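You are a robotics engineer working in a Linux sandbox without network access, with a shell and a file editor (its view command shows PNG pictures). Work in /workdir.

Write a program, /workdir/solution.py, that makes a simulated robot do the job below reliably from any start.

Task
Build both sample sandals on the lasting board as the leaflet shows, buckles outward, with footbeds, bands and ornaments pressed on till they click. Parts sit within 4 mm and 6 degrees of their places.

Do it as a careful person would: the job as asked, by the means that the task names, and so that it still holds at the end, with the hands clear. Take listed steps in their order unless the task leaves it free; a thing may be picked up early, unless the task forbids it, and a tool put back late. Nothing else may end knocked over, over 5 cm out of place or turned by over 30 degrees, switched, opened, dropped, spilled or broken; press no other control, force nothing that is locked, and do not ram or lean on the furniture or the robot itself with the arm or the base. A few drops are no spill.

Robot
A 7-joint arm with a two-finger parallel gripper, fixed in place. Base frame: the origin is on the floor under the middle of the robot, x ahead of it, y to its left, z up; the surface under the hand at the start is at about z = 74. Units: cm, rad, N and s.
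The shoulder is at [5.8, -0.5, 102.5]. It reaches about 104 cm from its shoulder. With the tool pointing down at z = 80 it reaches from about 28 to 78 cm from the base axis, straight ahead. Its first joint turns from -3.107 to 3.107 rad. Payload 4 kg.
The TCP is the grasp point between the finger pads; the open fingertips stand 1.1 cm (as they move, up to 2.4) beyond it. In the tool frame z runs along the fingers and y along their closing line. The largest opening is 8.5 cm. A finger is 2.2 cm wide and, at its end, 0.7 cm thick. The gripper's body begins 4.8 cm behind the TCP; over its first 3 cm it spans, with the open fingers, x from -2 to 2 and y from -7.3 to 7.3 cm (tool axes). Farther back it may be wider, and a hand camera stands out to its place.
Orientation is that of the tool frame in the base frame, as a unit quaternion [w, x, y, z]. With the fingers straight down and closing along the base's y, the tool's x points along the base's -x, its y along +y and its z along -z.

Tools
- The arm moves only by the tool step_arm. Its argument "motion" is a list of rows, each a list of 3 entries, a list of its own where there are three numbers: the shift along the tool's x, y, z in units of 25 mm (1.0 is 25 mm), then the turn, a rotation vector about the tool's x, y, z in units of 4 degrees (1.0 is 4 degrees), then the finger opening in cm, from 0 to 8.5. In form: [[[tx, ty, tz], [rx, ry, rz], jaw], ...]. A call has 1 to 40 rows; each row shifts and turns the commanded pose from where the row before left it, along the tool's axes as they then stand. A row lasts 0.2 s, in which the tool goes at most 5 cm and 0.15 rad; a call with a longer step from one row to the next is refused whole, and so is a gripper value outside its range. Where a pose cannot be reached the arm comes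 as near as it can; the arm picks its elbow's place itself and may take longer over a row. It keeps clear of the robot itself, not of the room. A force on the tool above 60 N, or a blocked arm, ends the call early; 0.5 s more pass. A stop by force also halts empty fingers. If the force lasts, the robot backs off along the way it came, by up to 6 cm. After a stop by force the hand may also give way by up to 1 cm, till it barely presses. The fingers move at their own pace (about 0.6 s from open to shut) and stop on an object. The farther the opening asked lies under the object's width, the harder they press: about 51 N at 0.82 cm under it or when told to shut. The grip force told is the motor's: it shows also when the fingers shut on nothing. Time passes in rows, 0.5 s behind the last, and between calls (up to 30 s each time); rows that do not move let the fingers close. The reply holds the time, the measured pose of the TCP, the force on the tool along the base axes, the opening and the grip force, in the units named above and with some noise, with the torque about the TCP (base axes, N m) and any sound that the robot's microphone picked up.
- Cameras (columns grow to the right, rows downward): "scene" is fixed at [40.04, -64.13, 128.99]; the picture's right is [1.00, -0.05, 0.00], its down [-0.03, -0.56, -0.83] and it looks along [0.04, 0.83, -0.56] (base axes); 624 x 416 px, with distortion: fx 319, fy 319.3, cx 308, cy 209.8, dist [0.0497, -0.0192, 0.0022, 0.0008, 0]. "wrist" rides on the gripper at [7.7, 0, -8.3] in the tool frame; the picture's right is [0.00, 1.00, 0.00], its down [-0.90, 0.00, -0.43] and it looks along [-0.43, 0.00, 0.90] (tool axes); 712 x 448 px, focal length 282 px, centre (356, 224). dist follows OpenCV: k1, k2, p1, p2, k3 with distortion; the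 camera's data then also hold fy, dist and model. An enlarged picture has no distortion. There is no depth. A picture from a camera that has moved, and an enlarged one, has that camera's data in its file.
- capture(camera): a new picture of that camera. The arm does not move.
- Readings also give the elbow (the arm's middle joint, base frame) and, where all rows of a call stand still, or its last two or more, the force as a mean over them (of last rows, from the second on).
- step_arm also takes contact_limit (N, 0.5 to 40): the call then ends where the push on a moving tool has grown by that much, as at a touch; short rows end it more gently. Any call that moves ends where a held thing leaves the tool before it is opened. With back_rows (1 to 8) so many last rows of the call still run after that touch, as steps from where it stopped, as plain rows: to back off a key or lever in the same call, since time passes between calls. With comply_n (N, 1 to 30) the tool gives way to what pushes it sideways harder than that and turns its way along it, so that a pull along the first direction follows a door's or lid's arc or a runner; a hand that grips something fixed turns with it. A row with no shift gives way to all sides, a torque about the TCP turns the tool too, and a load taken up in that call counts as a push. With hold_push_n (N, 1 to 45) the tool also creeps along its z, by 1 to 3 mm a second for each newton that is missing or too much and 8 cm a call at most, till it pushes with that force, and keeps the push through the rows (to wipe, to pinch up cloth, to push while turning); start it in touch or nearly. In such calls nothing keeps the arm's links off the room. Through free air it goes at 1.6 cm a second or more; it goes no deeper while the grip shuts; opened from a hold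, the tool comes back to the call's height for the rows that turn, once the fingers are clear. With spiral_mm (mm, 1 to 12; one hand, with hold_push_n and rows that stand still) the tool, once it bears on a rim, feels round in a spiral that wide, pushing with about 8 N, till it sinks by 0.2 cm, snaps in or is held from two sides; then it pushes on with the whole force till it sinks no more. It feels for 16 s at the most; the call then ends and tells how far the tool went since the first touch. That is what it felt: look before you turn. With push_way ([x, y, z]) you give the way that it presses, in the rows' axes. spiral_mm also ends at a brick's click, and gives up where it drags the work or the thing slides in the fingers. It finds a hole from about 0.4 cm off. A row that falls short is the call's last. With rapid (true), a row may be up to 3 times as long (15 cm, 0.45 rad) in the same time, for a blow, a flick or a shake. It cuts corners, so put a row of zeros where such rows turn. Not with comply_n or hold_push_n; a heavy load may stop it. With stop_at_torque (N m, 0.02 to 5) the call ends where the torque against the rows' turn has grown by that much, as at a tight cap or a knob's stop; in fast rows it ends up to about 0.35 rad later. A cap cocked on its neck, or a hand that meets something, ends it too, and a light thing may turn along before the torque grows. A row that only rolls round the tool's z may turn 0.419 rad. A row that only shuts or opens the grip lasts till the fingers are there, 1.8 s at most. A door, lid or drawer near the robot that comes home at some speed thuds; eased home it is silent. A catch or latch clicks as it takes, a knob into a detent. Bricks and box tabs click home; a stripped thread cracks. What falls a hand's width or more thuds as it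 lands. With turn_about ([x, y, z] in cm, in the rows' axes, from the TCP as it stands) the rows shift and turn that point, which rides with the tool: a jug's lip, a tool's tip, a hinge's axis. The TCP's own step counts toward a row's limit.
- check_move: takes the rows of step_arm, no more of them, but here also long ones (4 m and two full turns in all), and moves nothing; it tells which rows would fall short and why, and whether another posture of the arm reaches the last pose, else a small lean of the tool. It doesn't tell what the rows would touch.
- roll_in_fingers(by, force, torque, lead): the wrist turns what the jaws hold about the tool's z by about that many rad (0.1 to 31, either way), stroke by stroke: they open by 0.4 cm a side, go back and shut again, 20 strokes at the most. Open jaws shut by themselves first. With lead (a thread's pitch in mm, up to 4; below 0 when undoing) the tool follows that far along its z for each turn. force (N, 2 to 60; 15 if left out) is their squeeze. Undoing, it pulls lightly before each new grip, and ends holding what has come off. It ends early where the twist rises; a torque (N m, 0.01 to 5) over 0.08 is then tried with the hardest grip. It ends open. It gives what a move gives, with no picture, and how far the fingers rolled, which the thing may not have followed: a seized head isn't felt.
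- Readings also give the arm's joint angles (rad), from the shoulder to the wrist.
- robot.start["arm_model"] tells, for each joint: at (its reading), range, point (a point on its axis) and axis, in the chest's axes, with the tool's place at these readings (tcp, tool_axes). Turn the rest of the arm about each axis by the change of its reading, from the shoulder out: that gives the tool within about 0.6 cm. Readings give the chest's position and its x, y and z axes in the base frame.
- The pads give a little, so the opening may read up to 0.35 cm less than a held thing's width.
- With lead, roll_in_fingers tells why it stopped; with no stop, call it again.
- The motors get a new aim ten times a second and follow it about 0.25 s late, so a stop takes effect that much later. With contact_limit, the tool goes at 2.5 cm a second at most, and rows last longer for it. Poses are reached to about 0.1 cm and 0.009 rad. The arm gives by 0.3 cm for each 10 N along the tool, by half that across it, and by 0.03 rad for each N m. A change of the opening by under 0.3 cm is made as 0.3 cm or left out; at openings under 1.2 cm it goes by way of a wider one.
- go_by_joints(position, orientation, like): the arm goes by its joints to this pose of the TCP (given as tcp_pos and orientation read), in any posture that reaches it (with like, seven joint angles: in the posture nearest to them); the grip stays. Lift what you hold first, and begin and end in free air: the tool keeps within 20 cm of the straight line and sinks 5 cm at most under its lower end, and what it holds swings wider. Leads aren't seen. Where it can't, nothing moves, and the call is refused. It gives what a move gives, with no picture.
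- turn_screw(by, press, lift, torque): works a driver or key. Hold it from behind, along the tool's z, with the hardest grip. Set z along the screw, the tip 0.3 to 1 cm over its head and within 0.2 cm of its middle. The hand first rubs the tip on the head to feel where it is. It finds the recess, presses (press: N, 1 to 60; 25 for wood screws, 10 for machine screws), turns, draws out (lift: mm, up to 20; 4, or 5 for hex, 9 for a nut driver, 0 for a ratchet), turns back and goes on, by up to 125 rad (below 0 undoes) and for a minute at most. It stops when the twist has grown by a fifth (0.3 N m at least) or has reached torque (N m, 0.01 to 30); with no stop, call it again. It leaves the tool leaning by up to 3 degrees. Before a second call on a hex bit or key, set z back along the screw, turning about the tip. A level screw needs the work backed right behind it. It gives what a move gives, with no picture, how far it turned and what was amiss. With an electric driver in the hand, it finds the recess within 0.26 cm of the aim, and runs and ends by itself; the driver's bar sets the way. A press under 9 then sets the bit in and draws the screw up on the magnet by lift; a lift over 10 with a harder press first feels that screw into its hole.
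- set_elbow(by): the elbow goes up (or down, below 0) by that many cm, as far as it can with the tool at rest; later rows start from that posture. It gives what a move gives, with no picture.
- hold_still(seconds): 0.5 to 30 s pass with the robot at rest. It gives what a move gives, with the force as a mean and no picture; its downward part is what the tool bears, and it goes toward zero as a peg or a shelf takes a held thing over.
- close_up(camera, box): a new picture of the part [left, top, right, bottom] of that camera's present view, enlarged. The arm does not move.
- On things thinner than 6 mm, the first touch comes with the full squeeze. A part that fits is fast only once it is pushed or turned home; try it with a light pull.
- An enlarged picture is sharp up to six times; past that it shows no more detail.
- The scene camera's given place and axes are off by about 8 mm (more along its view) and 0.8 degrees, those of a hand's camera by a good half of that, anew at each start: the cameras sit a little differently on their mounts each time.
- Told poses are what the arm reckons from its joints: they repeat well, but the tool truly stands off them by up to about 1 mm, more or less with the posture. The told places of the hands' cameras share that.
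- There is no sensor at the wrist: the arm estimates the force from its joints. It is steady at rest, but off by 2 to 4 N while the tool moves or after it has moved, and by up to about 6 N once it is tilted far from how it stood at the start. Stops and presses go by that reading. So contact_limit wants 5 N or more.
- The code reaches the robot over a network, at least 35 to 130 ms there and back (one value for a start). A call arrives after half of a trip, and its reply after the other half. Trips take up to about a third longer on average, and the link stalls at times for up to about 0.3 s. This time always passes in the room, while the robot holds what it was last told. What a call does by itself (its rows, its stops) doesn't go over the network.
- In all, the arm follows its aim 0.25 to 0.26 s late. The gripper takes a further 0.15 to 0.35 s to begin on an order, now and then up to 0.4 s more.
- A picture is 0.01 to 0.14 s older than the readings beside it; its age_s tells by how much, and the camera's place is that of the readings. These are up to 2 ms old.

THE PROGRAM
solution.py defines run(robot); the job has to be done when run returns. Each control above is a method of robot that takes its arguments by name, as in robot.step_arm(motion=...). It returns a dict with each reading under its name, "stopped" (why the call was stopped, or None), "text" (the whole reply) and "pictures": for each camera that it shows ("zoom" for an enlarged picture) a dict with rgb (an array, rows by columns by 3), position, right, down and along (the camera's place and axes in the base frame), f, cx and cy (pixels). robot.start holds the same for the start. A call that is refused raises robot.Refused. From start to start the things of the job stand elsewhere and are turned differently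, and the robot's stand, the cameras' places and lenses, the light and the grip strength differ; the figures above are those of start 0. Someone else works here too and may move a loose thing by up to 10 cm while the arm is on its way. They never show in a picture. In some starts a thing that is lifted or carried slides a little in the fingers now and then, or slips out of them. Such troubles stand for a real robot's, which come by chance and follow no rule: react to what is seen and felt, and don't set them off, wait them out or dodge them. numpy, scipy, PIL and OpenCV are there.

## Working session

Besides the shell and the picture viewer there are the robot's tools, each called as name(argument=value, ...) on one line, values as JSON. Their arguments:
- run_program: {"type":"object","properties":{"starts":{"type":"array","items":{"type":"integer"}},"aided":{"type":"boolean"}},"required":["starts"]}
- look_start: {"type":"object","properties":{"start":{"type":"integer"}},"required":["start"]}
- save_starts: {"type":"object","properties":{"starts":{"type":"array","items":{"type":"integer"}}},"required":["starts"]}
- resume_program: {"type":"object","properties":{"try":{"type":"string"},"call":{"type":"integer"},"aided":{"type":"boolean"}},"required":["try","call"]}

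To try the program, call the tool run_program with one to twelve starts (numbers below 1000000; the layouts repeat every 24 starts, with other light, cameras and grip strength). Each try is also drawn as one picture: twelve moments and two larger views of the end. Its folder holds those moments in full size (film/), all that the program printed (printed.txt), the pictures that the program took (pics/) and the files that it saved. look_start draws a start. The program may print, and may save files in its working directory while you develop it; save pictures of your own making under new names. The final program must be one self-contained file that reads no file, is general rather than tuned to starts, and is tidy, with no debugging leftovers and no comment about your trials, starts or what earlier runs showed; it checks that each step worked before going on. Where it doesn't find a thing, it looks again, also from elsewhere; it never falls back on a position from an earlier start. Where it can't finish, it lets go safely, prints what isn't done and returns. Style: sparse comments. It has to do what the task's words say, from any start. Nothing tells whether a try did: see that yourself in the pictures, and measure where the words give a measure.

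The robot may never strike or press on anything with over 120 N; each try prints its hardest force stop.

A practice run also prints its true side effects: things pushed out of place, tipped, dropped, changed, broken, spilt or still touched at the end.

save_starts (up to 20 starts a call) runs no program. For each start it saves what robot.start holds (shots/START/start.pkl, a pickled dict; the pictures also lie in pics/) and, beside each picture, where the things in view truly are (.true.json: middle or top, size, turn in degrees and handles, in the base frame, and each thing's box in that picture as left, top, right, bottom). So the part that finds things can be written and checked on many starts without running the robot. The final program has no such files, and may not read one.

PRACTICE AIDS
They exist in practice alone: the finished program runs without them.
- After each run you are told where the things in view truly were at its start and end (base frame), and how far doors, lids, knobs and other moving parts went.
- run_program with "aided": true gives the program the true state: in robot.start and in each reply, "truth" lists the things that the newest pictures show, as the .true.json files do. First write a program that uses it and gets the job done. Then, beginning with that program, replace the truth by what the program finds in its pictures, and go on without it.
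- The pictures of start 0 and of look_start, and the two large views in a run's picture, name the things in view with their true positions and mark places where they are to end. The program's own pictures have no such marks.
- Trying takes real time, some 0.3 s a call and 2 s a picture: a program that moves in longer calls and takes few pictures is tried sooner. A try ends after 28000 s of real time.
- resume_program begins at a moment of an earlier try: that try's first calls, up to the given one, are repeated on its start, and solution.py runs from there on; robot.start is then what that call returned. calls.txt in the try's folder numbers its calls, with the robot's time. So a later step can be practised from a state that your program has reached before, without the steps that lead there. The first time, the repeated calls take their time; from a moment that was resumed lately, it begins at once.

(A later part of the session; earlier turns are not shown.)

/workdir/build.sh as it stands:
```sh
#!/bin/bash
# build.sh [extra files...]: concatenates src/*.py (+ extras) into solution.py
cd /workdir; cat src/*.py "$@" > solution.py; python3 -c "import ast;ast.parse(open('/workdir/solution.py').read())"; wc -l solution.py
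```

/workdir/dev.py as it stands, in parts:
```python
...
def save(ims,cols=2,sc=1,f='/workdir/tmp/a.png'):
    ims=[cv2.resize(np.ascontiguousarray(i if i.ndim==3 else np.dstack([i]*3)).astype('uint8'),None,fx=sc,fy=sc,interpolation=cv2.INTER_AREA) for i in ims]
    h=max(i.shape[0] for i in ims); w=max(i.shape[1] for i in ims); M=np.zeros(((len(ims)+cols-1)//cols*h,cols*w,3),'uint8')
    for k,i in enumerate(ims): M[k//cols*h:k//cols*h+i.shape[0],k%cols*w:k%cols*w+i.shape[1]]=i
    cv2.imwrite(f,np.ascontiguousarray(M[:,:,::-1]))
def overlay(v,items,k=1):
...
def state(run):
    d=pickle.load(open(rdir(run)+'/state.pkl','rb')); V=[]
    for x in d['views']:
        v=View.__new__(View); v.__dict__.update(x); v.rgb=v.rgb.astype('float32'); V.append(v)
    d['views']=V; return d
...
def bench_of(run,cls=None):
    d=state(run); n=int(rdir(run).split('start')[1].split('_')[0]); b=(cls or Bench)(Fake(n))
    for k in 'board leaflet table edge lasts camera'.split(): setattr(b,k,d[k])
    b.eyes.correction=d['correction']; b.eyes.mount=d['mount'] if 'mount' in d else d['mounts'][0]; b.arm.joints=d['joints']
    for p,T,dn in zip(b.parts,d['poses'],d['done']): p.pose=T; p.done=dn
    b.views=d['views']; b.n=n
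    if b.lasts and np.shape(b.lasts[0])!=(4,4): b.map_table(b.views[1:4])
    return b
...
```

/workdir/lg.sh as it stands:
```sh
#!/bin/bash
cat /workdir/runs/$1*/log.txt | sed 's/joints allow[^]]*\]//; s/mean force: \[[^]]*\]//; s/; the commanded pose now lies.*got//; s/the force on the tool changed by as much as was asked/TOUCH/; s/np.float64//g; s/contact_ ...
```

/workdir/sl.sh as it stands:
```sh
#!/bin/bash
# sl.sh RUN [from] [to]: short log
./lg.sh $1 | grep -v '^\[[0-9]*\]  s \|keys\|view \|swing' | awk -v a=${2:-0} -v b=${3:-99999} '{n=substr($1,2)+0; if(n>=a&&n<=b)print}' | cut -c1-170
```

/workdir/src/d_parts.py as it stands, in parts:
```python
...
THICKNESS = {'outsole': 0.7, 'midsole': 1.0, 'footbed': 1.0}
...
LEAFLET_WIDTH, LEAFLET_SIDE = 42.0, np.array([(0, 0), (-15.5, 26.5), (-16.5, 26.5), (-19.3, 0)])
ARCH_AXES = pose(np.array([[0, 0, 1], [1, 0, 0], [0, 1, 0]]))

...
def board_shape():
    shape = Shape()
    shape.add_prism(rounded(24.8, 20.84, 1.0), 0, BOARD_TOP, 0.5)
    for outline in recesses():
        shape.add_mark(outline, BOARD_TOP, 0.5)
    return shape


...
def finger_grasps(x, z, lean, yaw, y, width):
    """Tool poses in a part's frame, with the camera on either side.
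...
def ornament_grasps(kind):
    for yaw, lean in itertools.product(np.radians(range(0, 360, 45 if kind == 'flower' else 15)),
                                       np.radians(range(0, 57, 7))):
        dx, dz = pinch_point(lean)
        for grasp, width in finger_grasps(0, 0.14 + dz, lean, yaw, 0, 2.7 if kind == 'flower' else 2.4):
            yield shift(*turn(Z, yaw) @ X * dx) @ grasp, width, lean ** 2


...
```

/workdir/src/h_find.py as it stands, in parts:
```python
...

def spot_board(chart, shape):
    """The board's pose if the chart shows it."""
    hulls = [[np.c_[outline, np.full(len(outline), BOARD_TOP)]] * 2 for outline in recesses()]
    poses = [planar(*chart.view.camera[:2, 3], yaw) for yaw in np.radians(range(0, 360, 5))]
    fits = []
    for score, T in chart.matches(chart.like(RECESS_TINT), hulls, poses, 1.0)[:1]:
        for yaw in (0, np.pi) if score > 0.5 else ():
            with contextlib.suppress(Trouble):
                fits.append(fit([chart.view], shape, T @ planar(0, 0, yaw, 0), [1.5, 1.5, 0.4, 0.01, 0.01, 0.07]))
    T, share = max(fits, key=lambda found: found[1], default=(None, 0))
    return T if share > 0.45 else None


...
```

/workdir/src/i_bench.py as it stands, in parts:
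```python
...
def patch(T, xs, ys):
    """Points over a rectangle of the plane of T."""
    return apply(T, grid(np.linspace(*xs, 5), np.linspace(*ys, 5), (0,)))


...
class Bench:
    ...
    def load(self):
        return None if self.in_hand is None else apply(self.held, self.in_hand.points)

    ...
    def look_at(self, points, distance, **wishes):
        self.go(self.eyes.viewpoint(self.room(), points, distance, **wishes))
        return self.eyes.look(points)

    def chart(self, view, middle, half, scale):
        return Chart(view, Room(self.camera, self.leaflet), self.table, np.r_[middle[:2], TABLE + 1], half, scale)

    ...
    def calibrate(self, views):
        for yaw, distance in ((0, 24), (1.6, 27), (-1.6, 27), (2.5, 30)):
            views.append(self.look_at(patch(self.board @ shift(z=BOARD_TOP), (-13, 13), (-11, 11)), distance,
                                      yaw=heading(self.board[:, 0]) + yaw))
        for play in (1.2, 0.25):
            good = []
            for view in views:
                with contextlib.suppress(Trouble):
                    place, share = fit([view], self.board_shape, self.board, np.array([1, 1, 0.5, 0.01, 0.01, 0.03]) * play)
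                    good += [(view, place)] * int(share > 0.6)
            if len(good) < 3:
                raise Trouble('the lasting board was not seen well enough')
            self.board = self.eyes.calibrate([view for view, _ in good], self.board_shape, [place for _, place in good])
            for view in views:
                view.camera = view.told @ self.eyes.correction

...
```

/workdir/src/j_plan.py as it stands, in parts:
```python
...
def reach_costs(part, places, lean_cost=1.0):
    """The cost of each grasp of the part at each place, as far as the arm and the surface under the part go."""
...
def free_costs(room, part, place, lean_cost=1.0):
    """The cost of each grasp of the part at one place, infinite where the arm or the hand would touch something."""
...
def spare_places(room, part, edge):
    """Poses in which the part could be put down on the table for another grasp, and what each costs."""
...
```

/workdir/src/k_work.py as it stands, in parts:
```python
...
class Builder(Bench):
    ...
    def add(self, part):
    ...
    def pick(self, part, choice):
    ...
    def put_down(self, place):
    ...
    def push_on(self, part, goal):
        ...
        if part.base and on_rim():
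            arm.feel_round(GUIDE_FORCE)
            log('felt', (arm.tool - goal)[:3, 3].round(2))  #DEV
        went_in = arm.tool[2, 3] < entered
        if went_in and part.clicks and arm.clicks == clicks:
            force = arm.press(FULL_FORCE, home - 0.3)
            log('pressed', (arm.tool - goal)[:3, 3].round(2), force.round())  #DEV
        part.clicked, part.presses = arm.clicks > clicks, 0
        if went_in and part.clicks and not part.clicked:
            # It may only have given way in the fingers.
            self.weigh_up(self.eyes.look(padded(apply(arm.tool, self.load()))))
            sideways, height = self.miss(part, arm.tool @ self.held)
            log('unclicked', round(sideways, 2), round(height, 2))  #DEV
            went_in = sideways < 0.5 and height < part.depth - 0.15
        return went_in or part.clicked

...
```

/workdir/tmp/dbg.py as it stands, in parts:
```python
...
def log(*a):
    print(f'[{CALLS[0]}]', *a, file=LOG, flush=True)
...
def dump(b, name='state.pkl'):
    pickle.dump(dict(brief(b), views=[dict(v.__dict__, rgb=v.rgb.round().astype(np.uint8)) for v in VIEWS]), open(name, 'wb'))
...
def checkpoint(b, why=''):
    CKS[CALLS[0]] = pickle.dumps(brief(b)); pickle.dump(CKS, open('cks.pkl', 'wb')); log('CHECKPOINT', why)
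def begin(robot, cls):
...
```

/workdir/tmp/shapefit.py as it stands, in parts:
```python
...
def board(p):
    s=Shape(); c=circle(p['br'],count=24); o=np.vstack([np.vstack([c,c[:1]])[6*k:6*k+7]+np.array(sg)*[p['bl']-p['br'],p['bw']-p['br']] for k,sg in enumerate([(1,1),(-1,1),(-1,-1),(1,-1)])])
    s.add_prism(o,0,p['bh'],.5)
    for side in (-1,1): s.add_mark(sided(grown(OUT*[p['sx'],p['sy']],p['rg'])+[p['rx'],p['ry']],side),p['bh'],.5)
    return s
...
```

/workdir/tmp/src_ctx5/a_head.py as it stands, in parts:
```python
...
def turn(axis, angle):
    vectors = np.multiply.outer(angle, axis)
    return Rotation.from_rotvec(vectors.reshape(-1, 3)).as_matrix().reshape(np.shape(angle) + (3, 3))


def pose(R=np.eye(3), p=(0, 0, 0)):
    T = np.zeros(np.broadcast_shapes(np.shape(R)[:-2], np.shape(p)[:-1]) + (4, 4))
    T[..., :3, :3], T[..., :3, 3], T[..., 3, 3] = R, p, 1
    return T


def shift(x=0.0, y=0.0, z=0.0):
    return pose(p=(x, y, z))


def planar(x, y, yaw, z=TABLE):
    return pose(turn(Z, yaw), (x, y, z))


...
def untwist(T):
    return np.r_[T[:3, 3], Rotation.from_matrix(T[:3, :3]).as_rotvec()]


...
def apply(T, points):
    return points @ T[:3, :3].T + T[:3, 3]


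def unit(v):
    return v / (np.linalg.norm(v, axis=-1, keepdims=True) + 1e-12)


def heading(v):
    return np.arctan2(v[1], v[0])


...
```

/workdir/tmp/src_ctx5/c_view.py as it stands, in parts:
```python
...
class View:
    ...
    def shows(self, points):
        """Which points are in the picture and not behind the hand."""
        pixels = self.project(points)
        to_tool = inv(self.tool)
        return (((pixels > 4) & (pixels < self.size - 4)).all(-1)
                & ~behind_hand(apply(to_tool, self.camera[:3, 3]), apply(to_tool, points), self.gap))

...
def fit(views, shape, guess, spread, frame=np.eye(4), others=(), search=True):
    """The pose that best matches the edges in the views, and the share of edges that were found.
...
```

View /workdir/runs/027_start46/film.png

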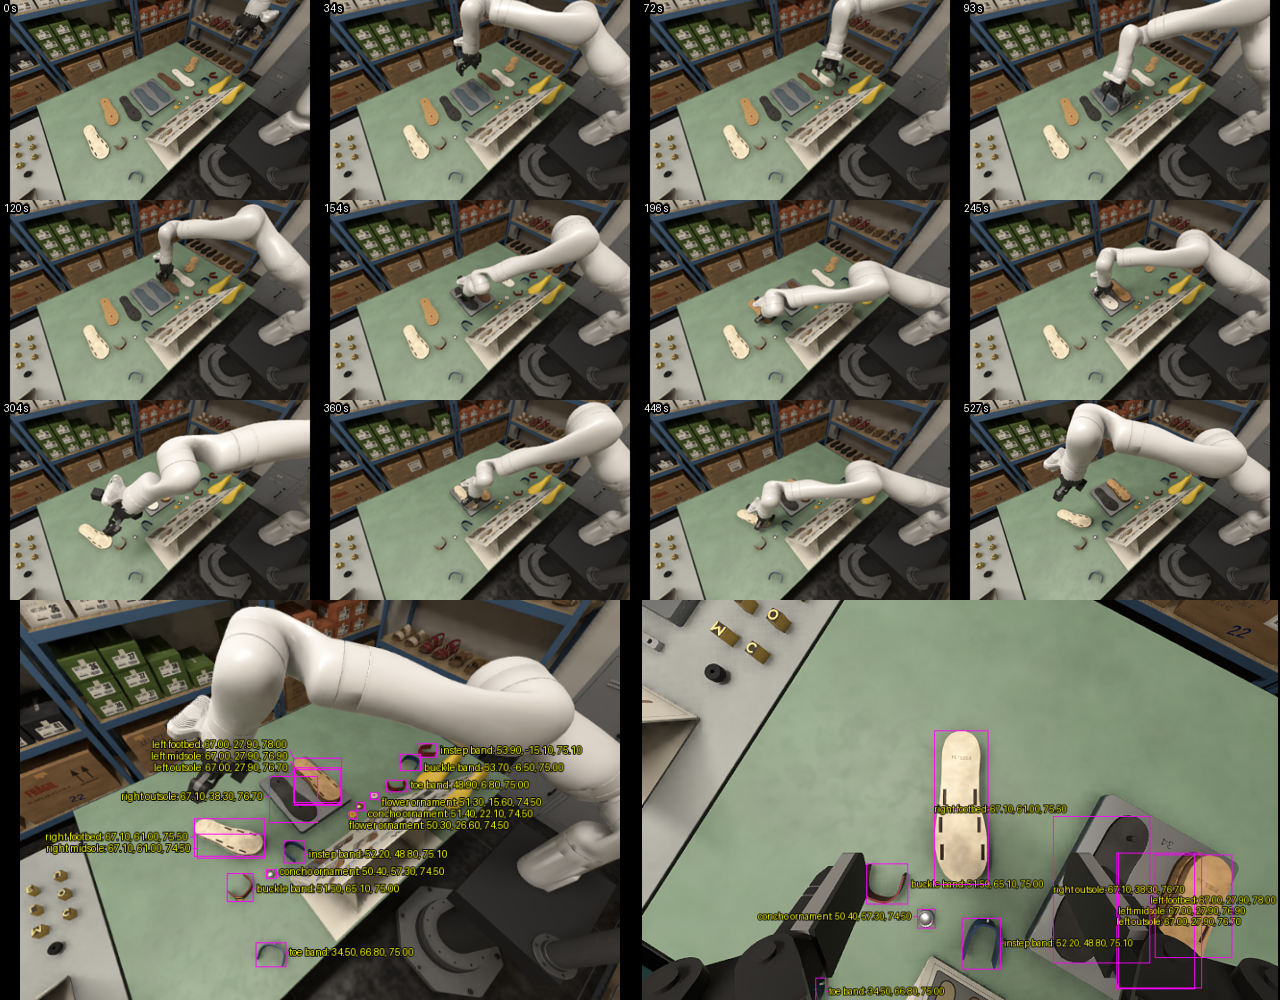

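```bash
cd /workdir; ./sl.sh 027_start21 | grep -v step_arm | sed -n '/advance left midsole/,$p' | head -90; echo; ./sl.sh 027_start25
```

```text
[71] advance left midsole (71.84,50.37,74.00 y90.3 t0.0) direct 1.95 here 0.87 final 0.17
[71] pick [-5.31  0.    2.  ] width 7.42 lean 21.0
[74] sight (71.84,50.37,74.00 y90.3 t0.0) (71.77,50.26,74.00 y90.0 t0.0) 1.0
[78] hover [ 1.3 -7.5 -4.3]
[80] in hand 12 [-0.02 -0.08 0.01 | 1.3 -2.6 -2.7] 0.56
[80] TROUBLE it has slid in the fingers
[81] CHECKPOINT left midsole
[88] advance left midsole (72.02,50.63,74.00 y92.9 t0.0) direct 1.85 here 0.87 final 0.17
[88] pick [-5.31  0.    2.  ] width 7.42 lean 21.0
[91] sight (72.02,50.63,74.00 y92.9 t0.0) (71.99,50.70,74.00 y92.9 t0.0) 1.0
[95] hover [ 1.3 -7.5 -4.3]
[97] in hand 0 [0.04 -0.17 0.02 | -0.0 -0.1 0.2] 0.97
[97] base (72.00,18.17,73.97 y89.9 t0.1) [0.04 0.03 -0.00 | -0.0 -0.0 -0.1] 0.98
[101] touched [0.08 0.08 0.06]
[104] inspect [0.05 0.03 0.03 | 0.0 -0.1 -0.1] 0.96
[104] miss 0.07 0.04 False
[104] CHECKPOINT left midsole
[104] advance right midsole (72.08,-10.26,74.00 y89.9 t0.0) direct 0.33 here 0.13 final 0.17
[104] pick [2.59 0.19 2.31] width 5.59 lean 7.0
[107] sight (72.08,-10.26,74.00 y89.9 t0.0) (72.11,-10.18,74.00 y89.9 t0.0) 1.0
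[111] hover [ 0.8  7.5 -4.4]
[113] in hand 12 [-0.02 -0.14 -0.04 | 0.0 -0.1 -0.2] 0.86
[113] base (72.04,18.20,73.97 y89.8 t0.1) [-0.06 0.01 0.02 | -0.0 -0.0 0.1] 1.0
[117] touched [0.05 0.02 0.17]
[120] inspect [0.03 -0.04 0.15 | -0.0 0.0 0.1] 0.88
[120] miss 0.07 0.16 False
[120] CHECKPOINT right midsole
[120] advance left footbed (80.47,-27.24,74.00 y-107.5 t0.0) direct inf here 0.25 final 0.17
[120] drag (76.63,-26.42,77.61 y39.8 t171.0) [-4.5  7.8  0. ]
[123] sight (80.47,-27.24,74.00 y-107.5 t0.0) (80.54,-27.42,74.00 y-107.4 t0.0) 0.91
[133] CHECKPOINT left footbed
[133] advance left footbed (76.07,-19.71,74.00 y-110.9 t0.0) direct inf here 0.16 final 0.17
[133] drag (71.86,-18.10,77.47 y164.6 t180.0) [0.9 4.9 0. ]
[136] sight (76.07,-19.71,74.00 y-110.9 t0.0) (76.09,-19.64,74.00 y-111.1 t0.0) 0.83
[146] CHECKPOINT left footbed
[146] advance left footbed (76.33,-16.77,74.00 y-126.8 t0.0) direct 1.06 here 0.15 final 0.17
[146] pick [ 2.6  -0.18  2.19] width 5.59 lean 0.0
[149] sight (76.33,-16.77,74.00 y-126.8 t0.0) (76.32,-16.99,74.00 y-126.7 t0.0) 0.94
[153] hover [ 0.2 -7.5 -3.5]
[155] in hand 0 [-0.03 -0.15 -0.09 | -0.1 -0.0 -0.1] 0.93
[155] base (72.02,13.03,76.36 y89.7 t0.1) [0.00 -0.03 0.05 | -0.0 -0.0 0.1] 0.92
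[159] touched [0.06 0.04 0.21]
[163] pressed [0.02 0.05 0.07] 22.0
[166] inspect [0.02 0.01 0.03 | -0.0 0.3 0.1] 0.94
[166] miss 0.04 0.08 True
[166] CHECKPOINT left footbed
[166] advance right footbed (73.30,62.22,74.00 y-95.8 t0.0) direct inf here inf final 0.17
[166] drag (68.53,62.38,77.67 y-45.1 t147.0) [ -7.  -12.1   0. ]
[169] sight (73.30,62.22,74.00 y-95.8 t0.0) (73.22,61.93,74.00 y-96.2 t0.0) 0.91
[179] CHECKPOINT right footbed
[179] advance right footbed (66.03,52.32,74.00 y-64.8 t0.0) direct inf here 0.25 final 0.17
[179] drag (72.32,55.21,77.69 y-50.2 t150.0) [ -7.  -12.1   0. ]
[183] sight (66.03,52.32,74.00 y-64.8 t0.0) (65.92,52.24,74.00 y-64.7 t0.0) 0.9
[194] CHECKPOINT right footbed
[194] advance right footbed (59.68,39.95,74.00 y-59.5 t0.0) direct 0.92 here 0.13 final 0.17
[194] pick [2.59 0.19 2.31] width 5.59 lean -7.0
[197] sight (59.68,39.95,74.00 y-59.5 t0.0) (59.57,39.90,74.00 y-59.5 t0.0) 0.94
[200] TROUBLE the fingers came down on something
[201] CHECKPOINT right footbed
[210] advance right footbed (59.69,39.93,74.00 y-59.7 t0.0) direct 2.06 here 0.54 final 0.17
[210] drag (66.60,43.64,77.61 y96.0 t171.0) [ 1.6 -8.9  0. ]
[213] sight (59.69,39.93,74.00 y-59.7 t0.0) (59.86,39.92,74.00 y-59.7 t0.0) 0.89
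[223] CHECKPOINT right footbed
[223] advance right footbed (61.36,36.64,74.00 y-92.4 t0.0) direct 0.87 here 0.29 final 0.17
[223] pick [4.58 0.14 2.41] width 5.51 lean 14.0
[226] sight (61.36,36.64,74.00 y-92.4 t0.0) (61.34,36.28,74.01 y-92.5 t0.0) 0.99
[229] TROUBLE the fingers came down on something
[230] CHECKPOINT right footbed
[239] advance right footbed (61.25,36.34,74.00 y-92.4 t0.0) direct 1.1 here 0.54 final 0.17
[239] pick [-5.45  0.03  1.83] width 7.42 lean -7.0
[242] sight (61.25,36.34,74.00 y-92.4 t0.0) (61.55,36.32,74.00 y-91.9 t0.0) 0.56
[242] sight (61.25,36.34,74.00 y-92.4 t0.0) (61.55,36.32,74.00 y-91.9 t0.0) 0.54
[244] sight (61.25,36.34,74.00 y-92.4 t0.0) (61.27,36.32,74.00 y-92.4 t0.0) 0.98
[249] hover [-0.8  7.5 -3.4]
[251] in hand 0 [-0.08 -0.13 -0.11 | -0.1 -0.2 -0.2] 0.96
[251] base (71.99,23.38,76.43 y90.1 t0.2) [0.01 -0.02 -0.01 | 0.0 -0.0 0.1] 0.86
[255] touched [0.06 0.03 0.22]
[261] pressed [ 0.17  0.03 -0.82] 25.0
[262] in hand 2 [-0.27 -0.01 -0.98 | -0.2 1.1 0.6] 0.97
[262] unclicked 0.11 0.47
[263] hover [-0.9  7.5 -3.4]
[265] in hand 0 [0.00 -0.00 -0.01 | -0.1 -0.3 0.0] 0.94
[265] base (72.00,23.36,76.43 y90.2 t0.2) [-0.12 0.00 0.00 | -0.0 0.0 -0.0] 0.24
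[265] TROUBLE its base is not where it was
[266] CHECKPOINT right footbed
[273] advance right footbed (61.77,37.04,74.00 y-93.2 t0.0) direct 1.5 here 0.51 final 0.17
[273] pick [-5.45  0.03  1.83] width 7.42 lean -7.0
[276] sight (61.77,37.04,74.00 y-93.2 t0.0) (61.80,36.49,74.00 y-92.5 t0.0) 0.46
[276] sight (61.77,37.04,74.00 y-93.2 t0.0) (62.64,36.45,74.00 y-92.5 t0.0) 0.38
[278] sight (61.77,37.04,74.00 y-93.2 t0.0) (61.64,36.44,74.00 y-93.0 t0.0) 0.44
```

View /workdir/runs/027_start25/film.png

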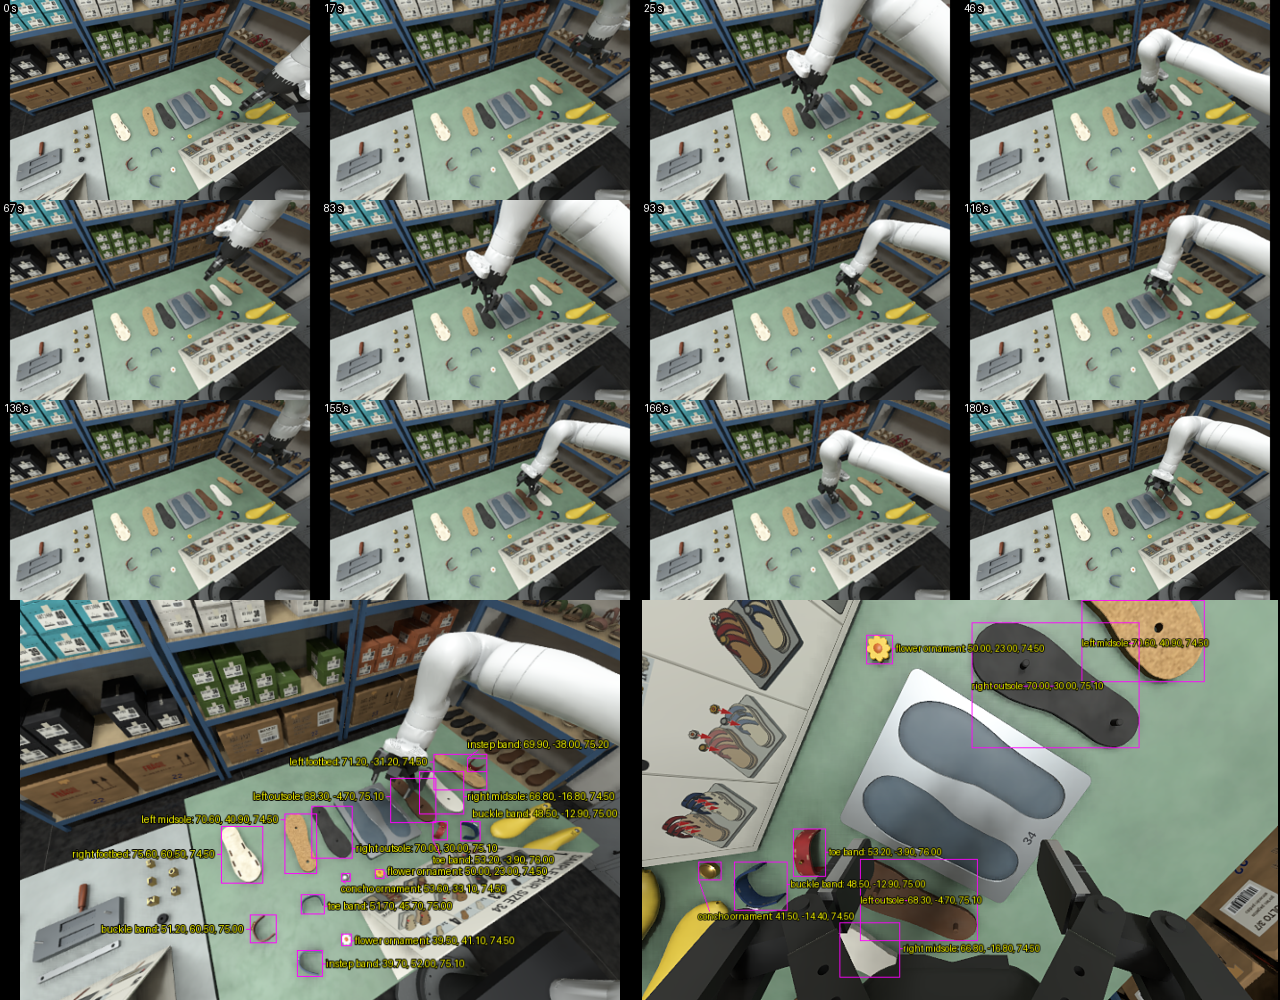

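```bash
cd /workdir; cat > tmp/t1.py <<'E'
exec(open('dev.py').read())
d=state('027_start25'); V=d['views']; print(len(V), d['board'][:3,3], np.degrees(heading(d['board'][:,0])), untwist(d['correction']))
bs=board_shape(); ims=[]
for v in V[:9]:
    try:
        place,share=fit([v],bs,d['board'],np.array([1,1,.5,.01,.01,.03])*1.2); print(v.call,place[:3,3],np.degrees(heading(place[:,0])),share)
        ims.append(overlay(v,[(bs,place)]))
    except Trouble as e: print(v.call,e); ims.append(overlay(v,[]))
save(ims,3,0.8)
E
python3 tmp/t1.py
```

```text
25 [66.441 12.779 74.   ] -0.5664106935398997 [0. 0. 0. 0. 0. 0.]
3 [66.701 13.087 72.708] -0.5631589566982176 1.0
5 [66.702 13.109 72.657] -0.5328712542034489 0.9974160206718347
7 too little of the thing is in view
9 too little of the thing is in view
11 [66.709 13.072 73.154] -0.5394975604974573 0.5607235142118863
13 [67.161 12.506 73.176] -0.5626310519109553 0.46511627906976744
15 [67.506 12.962 73.347] -0.47804142125202576 0.3850129198966408
17 [67.    12.652 72.663] -0.556548820031707 0.9509043927648578
20 [66.668 13.102 72.719] -0.5416897183707504 1.0
```

View /workdir/tmp/a.png

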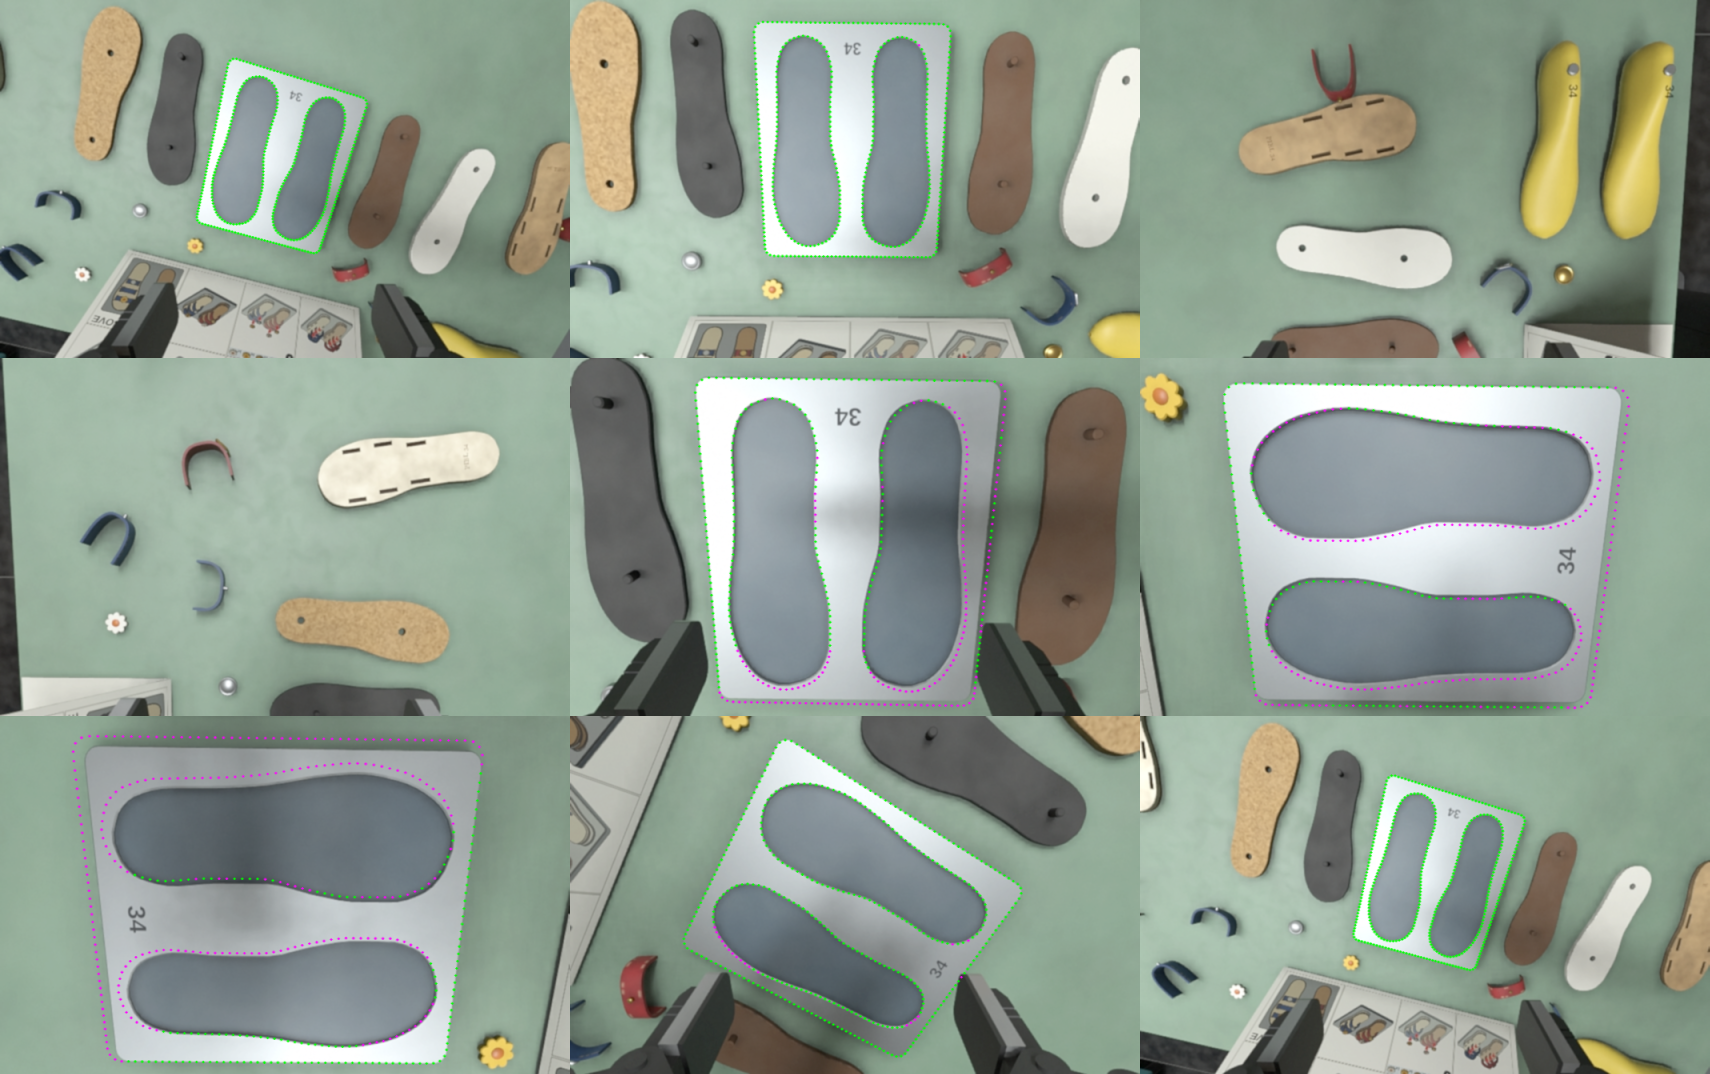

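```bash
cd /workdir; cat > tmp/t1.py <<'E'
exec(open('dev.py').read())
seen=set()
for r in sorted(glob.glob('runs/02[3-7]_start*'))[::-1]:
    n=r.split('start')[1]
    if n in seen or not os.path.exists(r+'/cks.pkl'): continue
    seen.add(n)
    c=pickle.load(open(r+'/cks.pkl','rb')); d=pickle.loads(c[min(c)]); v=untwist(d['correction']); print(r[5:],v[:3].round(2),np.degrees(v[3:]).round(2))
E
python3 tmp/t1.py; ./sl.sh 027_start28 | sed -n '/advance right toe/,$p' | head -70
```

```text
027_start46 [-0.13 -0.06  1.15] [-0.38 -0.4   0.46]
027_start32 [ 0.01 -0.14  0.44] [-0.25  0.12 -0.34]
027_start30 [-0.39  0.16 -0.17] [-0.05  0.04 -0.15]
027_start29 [ 0.3   0.13 -0.15] [-0.05  0.13 -0.1 ]
027_start28 [ 0.41  0.16 -0.45] [ 0.13 -0.12  0.43]
027_start27 [ 0.13 -0.09 -0.88] [-0.03  0.27 -0.26]
027_start26 [-0.7   0.41 -0.5 ] [-0.16 -0.12 -0.11]
027_start24 [-0.05 -0.18  0.04] [ 0.26 -0.01 -0.04]
027_start21 [-0.36 -0.03  0.2 ] [-0.26  0.06  0.1 ]
027_start18 [ 0.08 -0.35 -0.12] [-0.6  -0.07 -0.23]
027_start17 [0.11 0.14 0.08] [0.56 0.12 0.32]
026_start43 [ 0.27  0.22 -0.25] [-0.33  0.1  -0.12]
026_start37 [-0.33  0.19 -0.33] [-0.51  0.25 -0.64]
026_start31 [0.37 0.34 0.59] [ 0.09 -0.32  0.23]
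026_start23 [-0.15 -0.31 -0.74] [-0.17 -0.36  0.08]
026_start20 [-0.15 -0.08  0.42] [-0.   -0.33  0.7 ]
026_start16 [ 0.03  0.01 -0.11] [-0.06 -0.31 -0.6 ]
026_start15 [ 0.21 -0.06 -0.22] [-0.46 -0.29 -0.04]
026_start14 [ 0.07  0.04 -1.1 ] [ 0.08 -0.21 -0.05]
025_start6 [ 0.09 -0.25  0.18] [ 0.35 -0.26 -0.09]
024_start9 [ 0.    0.18 -0.32] [ 0.41 -0.23  0.17]
024_start8 [-0.2   0.25 -0.63] [ 0.11  0.24 -0.46]
024_start7 [-0.33  0.1   0.45] [-0.5   0.14 -0.16]
024_start13 [ 0.56  0.06 -0.19] [0.17 0.18 0.01]
024_start12 [0.57 0.35 1.1 ] [-0.35 -0.34  0.02]
024_start11 [ 0.38  0.45 -0.97] [-0.12 -0.43 -0.16]
024_start10 [ 0.07  0.47 -0.14] [-0.16 -0.04  0.13]
023_start4 [-0.15 -0.42 -0.58] [ 0.18  0.01 -0.22]
023_start3 [-0.21 -0.17  0.52] [0.02 0.1  0.37]
023_start2 [0.42 0.03 0.06] [ 0.04 -0.3  -0.02]
023_start1 [-0.19  0.48 -0.31] [-0.44  0.19  0.05]
[419] advance right toe band (47.96,51.29,75.00 y-40.8 t90.0) direct inf here 0.0 final 0.0
[419] pick [1.17 0.   1.31] width 6.08 lean 4.0
[423] sight (47.96,51.29,75.00 y-40.8 t90.0) (47.95,51.34,75.01 y-40.7 t90.0) 0.97
[427] put down (44.83,55.17,75.00 y-135.0 t90.0)
[429] in hand 0 [0.08 0.04 -0.04 | 0.1 -0.0 0.1] 0.96
[434] CHECKPOINT right toe band
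[434] advance right toe band (44.83,55.17,75.00 y-135.0 t90.0) direct 2.16 here 0.0 final 0.0
[434] pick [1.28 0.   3.03] width 6.08 lean 48.0
[438] sight (44.83,55.17,75.00 y-135.0 t90.0) (44.92,55.25,75.00 y-135.0 t90.0) 0.94
[442] hover [-5.6 -0.  -1.8]
[443]     go_by_joints 0  [47.11, 53.1, 82.78] F [2.3, 1.6, -0.9] gap 5.07 0.1 the held thing left the tool; the commanded pose is now the measured one stopped: the held 
[443] TROUBLE the arm stopped on its way: the held thing left the tool; the commanded pose is now the measured one
[444] CHECKPOINT right toe band
[468] TROUBLE it was not found
[468] CHECKPOINT right toe band
[502] TROUBLE it was not found
[502] CHECKPOINT right toe band
[534] TROUBLE it was not found
[534] CHECKPOINT right toe band
[567] TROUBLE it was not found
[567] CHECKPOINT right toe band
[599] TROUBLE it was not found
[599] CHECKPOINT right toe band
[627] TROUBLE it was not found
[627] CHECKPOINT right toe band
[660] TROUBLE it was not found
[660] CHECKPOINT right toe band
[690] TROUBLE it was not found
[690] CHECKPOINT right toe band
[725] TROUBLE it was not found
[725] CHECKPOINT right toe band
[756] TROUBLE it was not found
[756] CHECKPOINT right toe band
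[788] TROUBLE it was not found
[788] CHECKPOINT right toe band
[820] TROUBLE it was not found
[820] CHECKPOINT right toe band
```

```bash
cd /workdir; ./sl.sh 027_start32 | sed -n '/advance left concho/,$p' | head -30; ls runs/027_start32/film runs/027_start32 | head -40
```

```text
[451] advance left concho (50.26,14.05,74.00 y89.8 t0.0) direct 0.0 here 0.0 final 0.0
[451] pick [0.   0.   2.58] width 2.4 lean -0.0
[455] sight (50.26,14.05,74.00 y89.8 t0.0) (50.26,14.08,74.00 y89.9 t0.0) 0.95
[459] hover [-3.  -0.  -3.5]
[460]     go_by_joints 0  [55.09, 15.43, 84.71] F [-0.1, -0.3, 0.5] gap 1.43 0.1 the held thing left the tool; the commanded pose is now the measured one stopped: the hel
[460] TROUBLE the arm stopped on its way: the held thing left the tool; the commanded pose is now the measured one
[461] CHECKPOINT left concho
[482] TROUBLE it was not found
[482] CHECKPOINT left concho
[507] TROUBLE it was not found
[507] CHECKPOINT left concho
[533] TROUBLE it was not found
[533] CHECKPOINT left concho
[559] TROUBLE it was not found
[559] CHECKPOINT left concho
[587] TROUBLE it was not found
[587] CHECKPOINT left concho
[611] TROUBLE it was not found
[611] CHECKPOINT left concho
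[638] TROUBLE it was not found
[638] CHECKPOINT left concho
[665] TROUBLE it was not found
[665] CHECKPOINT left concho
[691] TROUBLE it was not found
[691] CHECKPOINT left concho
[717] TROUBLE it was not found
[717] CHECKPOINT left concho
[744] TROUBLE it was not found
[744] CHECKPOINT left concho
[771] TROUBLE it was not found
runs/027_start32:
calls.txt
cks.pkl
film
film.png
log.txt
pics
printed.txt
solution.py
state.pkl

runs/027_start32/film:
00_0s.png
01_51s.png
02_114s.png
03_163s.png
04_227s.png
05_316s.png
06_489s.png
07_686s.png
08_847s.png
09_993s.png
10_1226s.png
11_1418s.png
```

```bash
cd /workdir; cat > tmp/t1.py <<'E'
exec(open('dev.py').read())
ims=[]
for run,c0,P in (('027_start28',444,(52.2,50.8,75.8)),('027_start32',461,(53.8,21.0,75.2))):
    d=state(run); k=0
    for v in d['views']:
        if v.call>c0 and v.shows(np.array([P]))[0] and v.f/np.linalg.norm(v.camera[:3,3]-P)>20:
            print(run,v.call); ims.append(overlay(v,[])); k+=1
            if k==3: break
save(ims,3,0.8)
E
python3 tmp/t1.py
```

```text
027_start28 449
027_start28 478
027_start28 495
027_start32 496
027_start32 527
027_start32 573
```

View /workdir/tmp/a.png

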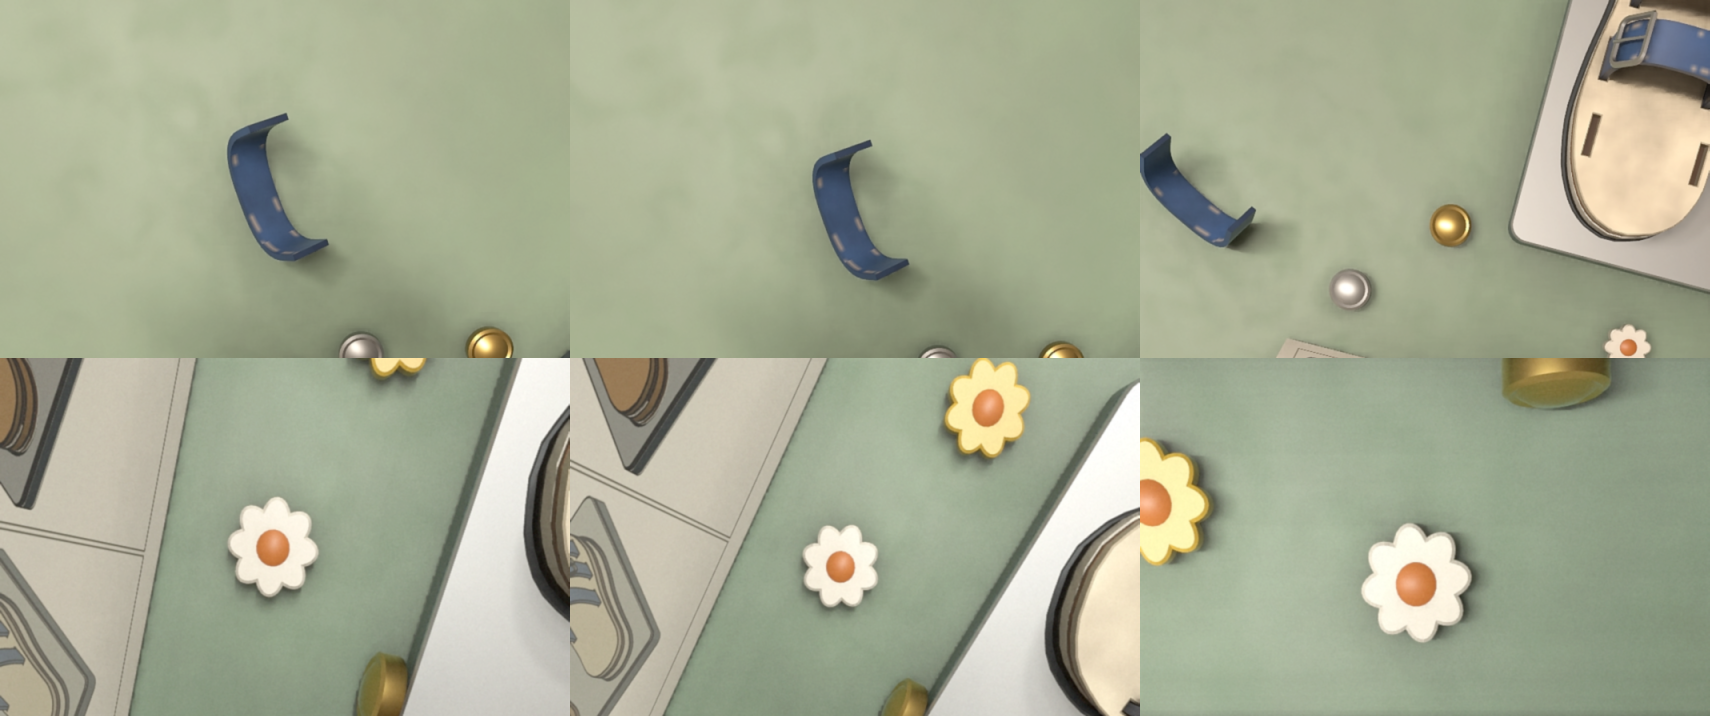

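```bash
cd /workdir; cp -r src tmp/src_ctx7
python3 - <<'E'
import re
def sub(f,a,b):
    s=open(f).read(); assert s.count(a)==1,(f,a,s.count(a)); open(f,'w').write(s.replace(a,b))
# calibration: wide depth range
sub('src/h_find.py','''        for yaw in (0, np.pi) if score > 0.5 else ():
            with contextlib.suppress(Trouble):
                fits.append(fit([chart.view], shape, T @ planar(0, 0, yaw, 0), [1.5, 1.5, 0.4, 0.01, 0.01, 0.07]))
    T, share = max(fits, key=lambda found: found[1], default=(None, 0))
    return T if share > 0.45 else None
''','''        if score > 0.5:
            fits = [fit_any_height(chart.view, shape, T @ planar(0, 0, yaw, 0), 1.5) for yaw in (0, np.pi)]
    T, share = max(fits, key=lambda found: found[1], default=(None, 0))
    return T if share > 0.45 else None
''')
sub('src/h_find.py','''def spot_board(chart, shape):''','''def fit_any_height(view, shape, guess, play):
    """Like fit_level, with a camera whose place along its view is not yet known."""
    best, ray = (guess, 0), unit(guess[:3, 3] - view.camera[:3, 3])
    for depth in (0, 0.7, -0.7, 1.4, -1.4, 2.1, -2.1):
        with contextlib.suppress(Trouble):
            found = fit([view], shape, shift(*depth * ray) @ guess, [play, play, 0.5, 0.01, 0.01, 0.045 * play])
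            best = max(best, found, key=lambda other: other[1])
        if best[1] > 0.9:
            break
    return best


def spot_board(chart, shape):''')
sub('src/i_bench.py','''            good = []
            for view in views:
                with contextlib.suppress(Trouble):
                    place, share = fit([view], self.board_shape, self.board, np.array([1, 1, 0.5, 0.01, 0.01, 0.03]) * play)
                    good += [(view, place)] * int(share > 0.6)
''','''            fits = [fit_any_height(view, self.board_shape, self.board, play) for view in views]
            good = [(view, place) for view, (place, share) in zip(views, fits) if share > 0.6]
''')
sub('src/i_bench.py','for play in (1.2, 0.25):','for play in (1.5, 0.25):')
sub('src/k_work.py','''        if went_in and part.clicks and not part.clicked:
''','''        if went_in and part.kind not in THICKNESS and not part.clicked:
''')
sub('src/d_parts.py','''        for grasp, width in finger_grasps(0, 0.14 + dz, lean, yaw, 0, 2.7 if kind == 'flower' else 2.4):
            yield shift(*turn(Z, yaw) @ X * dx) @ grasp, width, lean ** 2
''','''        for grasp, width in finger_grasps(dx, 0.14 + dz, lean, 0, 0, 2.7 if kind == 'flower' else 2.4):
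            yield pose(turn(Z, yaw)) @ grasp, width, lean ** 2
            if round(np.degrees(lean)) % 28 == 0:
                yield OVERTURNED @ pose(turn(Z, yaw)) @ grasp, width, lean ** 2
''')
sub('src/d_parts.py','''ARCH_AXES =''','''OVERTURNED = pose(turn(X, np.pi), Z)
ARCH_AXES =''')
E
cat > tmp/t1.py <<'E'
exec(open('dev.py').read())
d=state('027_start25'); V=d['views']; b=bench_of('027_start25'); vs=[V[k] for k in (1,4,5,6,7)]
b.look_at=lambda *a,**k: vs.pop(0)
first=vs.pop(0); t=time.time(); b.calibrate([first]); print(b.board[:3,3],untwist(b.eyes.correction),time.time()-t)
E
python3 tmp/t1.py; grep -n CHECKPOINT runs/027_start24/log.txt | tail -7; cat tmp/x8.py | head -50; cat resume.py
```

```text
[67.047 12.994 74.   ] [ 0.046  0.206 -1.413  0.003  0.005 -0.01 ] 2.228665590286255
503:[344] CHECKPOINT left toe band
526:[361] CHECKPOINT right toe band
563:[386] CHECKPOINT right toe band
593:[405] CHECKPOINT left concho
623:[424] CHECKPOINT right concho
652:[442] CHECKPOINT left flower
685:[463] CHECKPOINT right flower
def mount(self, part):
    arm = self.arm
    for nudge in [(0.25, 0), (0, 0.25), (-0.2, -0.2), (0.15, -0.15), (0, 0)]:
        turned, height = self.hover(part)
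        view = self.eyes.look(padded(np.vstack([apply(T, part.points) for T in (arm.tool @ self.held, self.seat(part))]), 1.5))
        self.weigh_up(view); self.sight_base(part, view)
        true = self.seat(part) @ turned @ inv(self.held)
        goal = self.seat(part) @ shift(*nudge) @ turned @ inv(self.held)
        arm.move(shift(z=height) @ goal); arm.move(shift(z=part.depth + 0.4) @ goal, rest=1)
        arm.touch(shift(z=-0.2) @ goal)
        log('touched', nudge, (arm.tool - true)[:3, 3].round(2))
        r = arm.robot.step_arm(motion=[[[0, 0, 0], [0, 0, 0], float(arm.jaw)]] * 2, hold_push_n=10, spiral_mm=4, push_way=(-arm.tool[2, :3]).tolist())
        arm.note(r, tool_pose(r)); log('SPIRAL', (arm.tool - true)[:3, 3].round(2), tw(inv(true) @ arm.tool), r['time'])
        arm.move(shift(z=height) @ arm.aim, step=0.6)
        log('up', tw(inv(arm.aim) @ arm.tool))
    raise SystemExit
Builder.mount = mount
def run(robot):
    b = begin(robot, Builder)
    try: b.add([p for p in b.parts if not p.done][0])
    except SystemExit: pass
    finally: dump(b)
import sys,pickle,glob,base64
# resume.py RUN CALL -> tmp/res.py
c=pickle.load(open(glob.glob(f'/workdir/runs/{sys.argv[1]}*/cks.pkl')[0],'rb'))
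open('/workdir/tmp/res.py','w').write(f'\nRESUME = {base64.b64encode(c[int(sys.argv[2])])!r}\n')
```

```bash
cd /workdir; cat > tmp/x9.py <<'E'
def run(robot):
    b = begin(robot, Builder)
    def views(part):
        c = apply(part.pose, np.array([0, 0, .5])); vs = []
        log('POSE', part.name, part.pose.round(3).tolist())
        for k in range(3):
            vs.append(b.look_at(patch(shift(*c), (-3, 3), (-3, 3)), 20, avoid=vs))
    try:
        for part in (b.parts[12], b.parts[15], b.parts[13], b.parts[14]):
            r = 1.2 if part.kind == 'concho' else 1.35
            edge, over = shift(z=r) @ pose(turn(Y, -np.pi / 2)) @ shift(z=-.5), OVERTURNED
            views(part)
            for rest in (edge, over):
                part.rests = [rest]
                room = b.room(part); here = free_costs(room, part, part.pose)
                places, extra = spare_places(room, part, b.edge)
                there = reach_costs(part, places)
                for k in np.argsort((there + here).min(1) + extra)[:40]:
                    c = free_costs(room, part, places[k]) + here
                    if np.isfinite(c.min()): break
                log('cost', c.min())
                b.sighted = lambda *a: True
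                b.weigh_up = lambda *a: None
                b.pick(part, c.argmin()); b.put_down(places[k])
                views(part); checkpoint(b)
    finally: dump(b)
E
python3 resume.py 027_start24 386; ./build.sh tmp/dbg.py tmp/res.py tmp/x9.py
```

```text
2024 solution.py
```

resume_program(try="027_start24", call=386)

```text
start 24: the program crashed; ended at 789 s after 15 calls; force stops 0; side effects: sp concho l is still touched; picture: runs/028_start24/film.png
truly, at the start (base frame, cm): left outsole middle [63.0, 10.5, 75.1], turned 92.0 degrees; left midsole middle [72.7, 58.9, 74.5], turned 88.0 degrees; right outsole middle [62.1, 45.8, 75.1], turned 93.0 degrees; right midsole middle [70.6, 0.4, 74.5], turned 90.0 degrees; left footbed middle [62.9, -18.4, 74.5], turned -37.0 degrees; toe band middle [47.1, 7.7, 75.0], turned 7.0 degrees; flower ornament middle [46.6, 44.9, 74.5], turned -92.0 degrees; buckle band middle [41.3, 54.1, 75.0], turned -56.0 degrees; instep band middle [36.6, 1.7, 75.1], turned 54.0 degrees; concho ornament middle [46.0, 15.3, 74.5], turned 112.0 degrees; right footbed middle [61.8, 74.9, 74.5], turned 46.0 degrees; toe band middle [43.9, 73.1, 75.0], turned 171.0 degrees; flower ornament middle [45.0, 28.5, 74.5], turned 168.0 degrees; buckle band middle [51.4, -0.9, 75.0], turned -91.0 degrees; instep band middle [46.4, 66.1, 75.1], turned 105.0 degrees; concho ornament middle [50.8, 53.7, 74.5], turned -17.0 degrees
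truly, at the end (base frame, cm): left outsole middle [62.1, 22.8, 76.7], turned 90.0 degrees; left midsole middle [62.1, 22.8, 76.9], turned 90.0 degrees; right outsole middle [62.2, 33.3, 76.7], turned 90.0 degrees; right midsole middle [62.2, 33.4, 76.9], turned 90.0 degrees; left footbed middle [62.1, 22.8, 78.0], turned 90.0 degrees; toe band middle [55.5, 23.0, 79.8], turned 90.0 degrees; buckle band middle [59.4, 22.6, 80.1], turned 90.0 degrees; instep band middle [63.3, 22.6, 80.8], turned 90.0 degrees; concho ornament middle [45.9, 15.3, 81.0], turned 112.0 degrees; right footbed middle [62.2, 33.3, 78.0], turned 90.0 degrees; flower ornament middle [45.0, 28.5, 74.5], turned 168.0 degrees; buckle band middle [59.4, 33.5, 80.1], turned 90.0 degrees; instep band middle [63.3, 33.5, 80.8], turned 89.0 degrees; leaflet middle [31.6, 28.0, 87.3], turned 90.0 degrees; lasting board middle [62.0, 28.0, 75.0], turned 90.0 degrees; shoe last middle [39.0, -15.0, 77.8], turned 90.0 degrees
Traceback (most recent call last):
  File "solution.py", line 2022, in run
    b.pick(part, c.argmin()); b.put_down(places[k])
                              ~~~~~~~~~~^^^^^^^^^^^
  File "solution.py", line 1733, in put_down
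    self.go(shift(z=4) @ place @ inv(self.held))
    ~~~~~~~^^^^^^^^^^^^^^^^^^^^^^^^^^^^^^^^^^^^^
  File "solution.py", line 1191, in go
    for joints in self.room().route(self.arm.joints, joints_for(target)[0], self.arm.gap, self.load()):
                  ~~~~~~~~~~~~~~~~~^^^^^^^^^^^^^^^^^^^^^^^^^^^^^^^^^^^^^^^^^^^^^^^^^^^^^^^^^^^^^^^^^^^
  File "solution.py", line 843, in route
    raise Trouble('there is no free way for the arm')
<run_path>.Trouble: there is no free way for the arm
```

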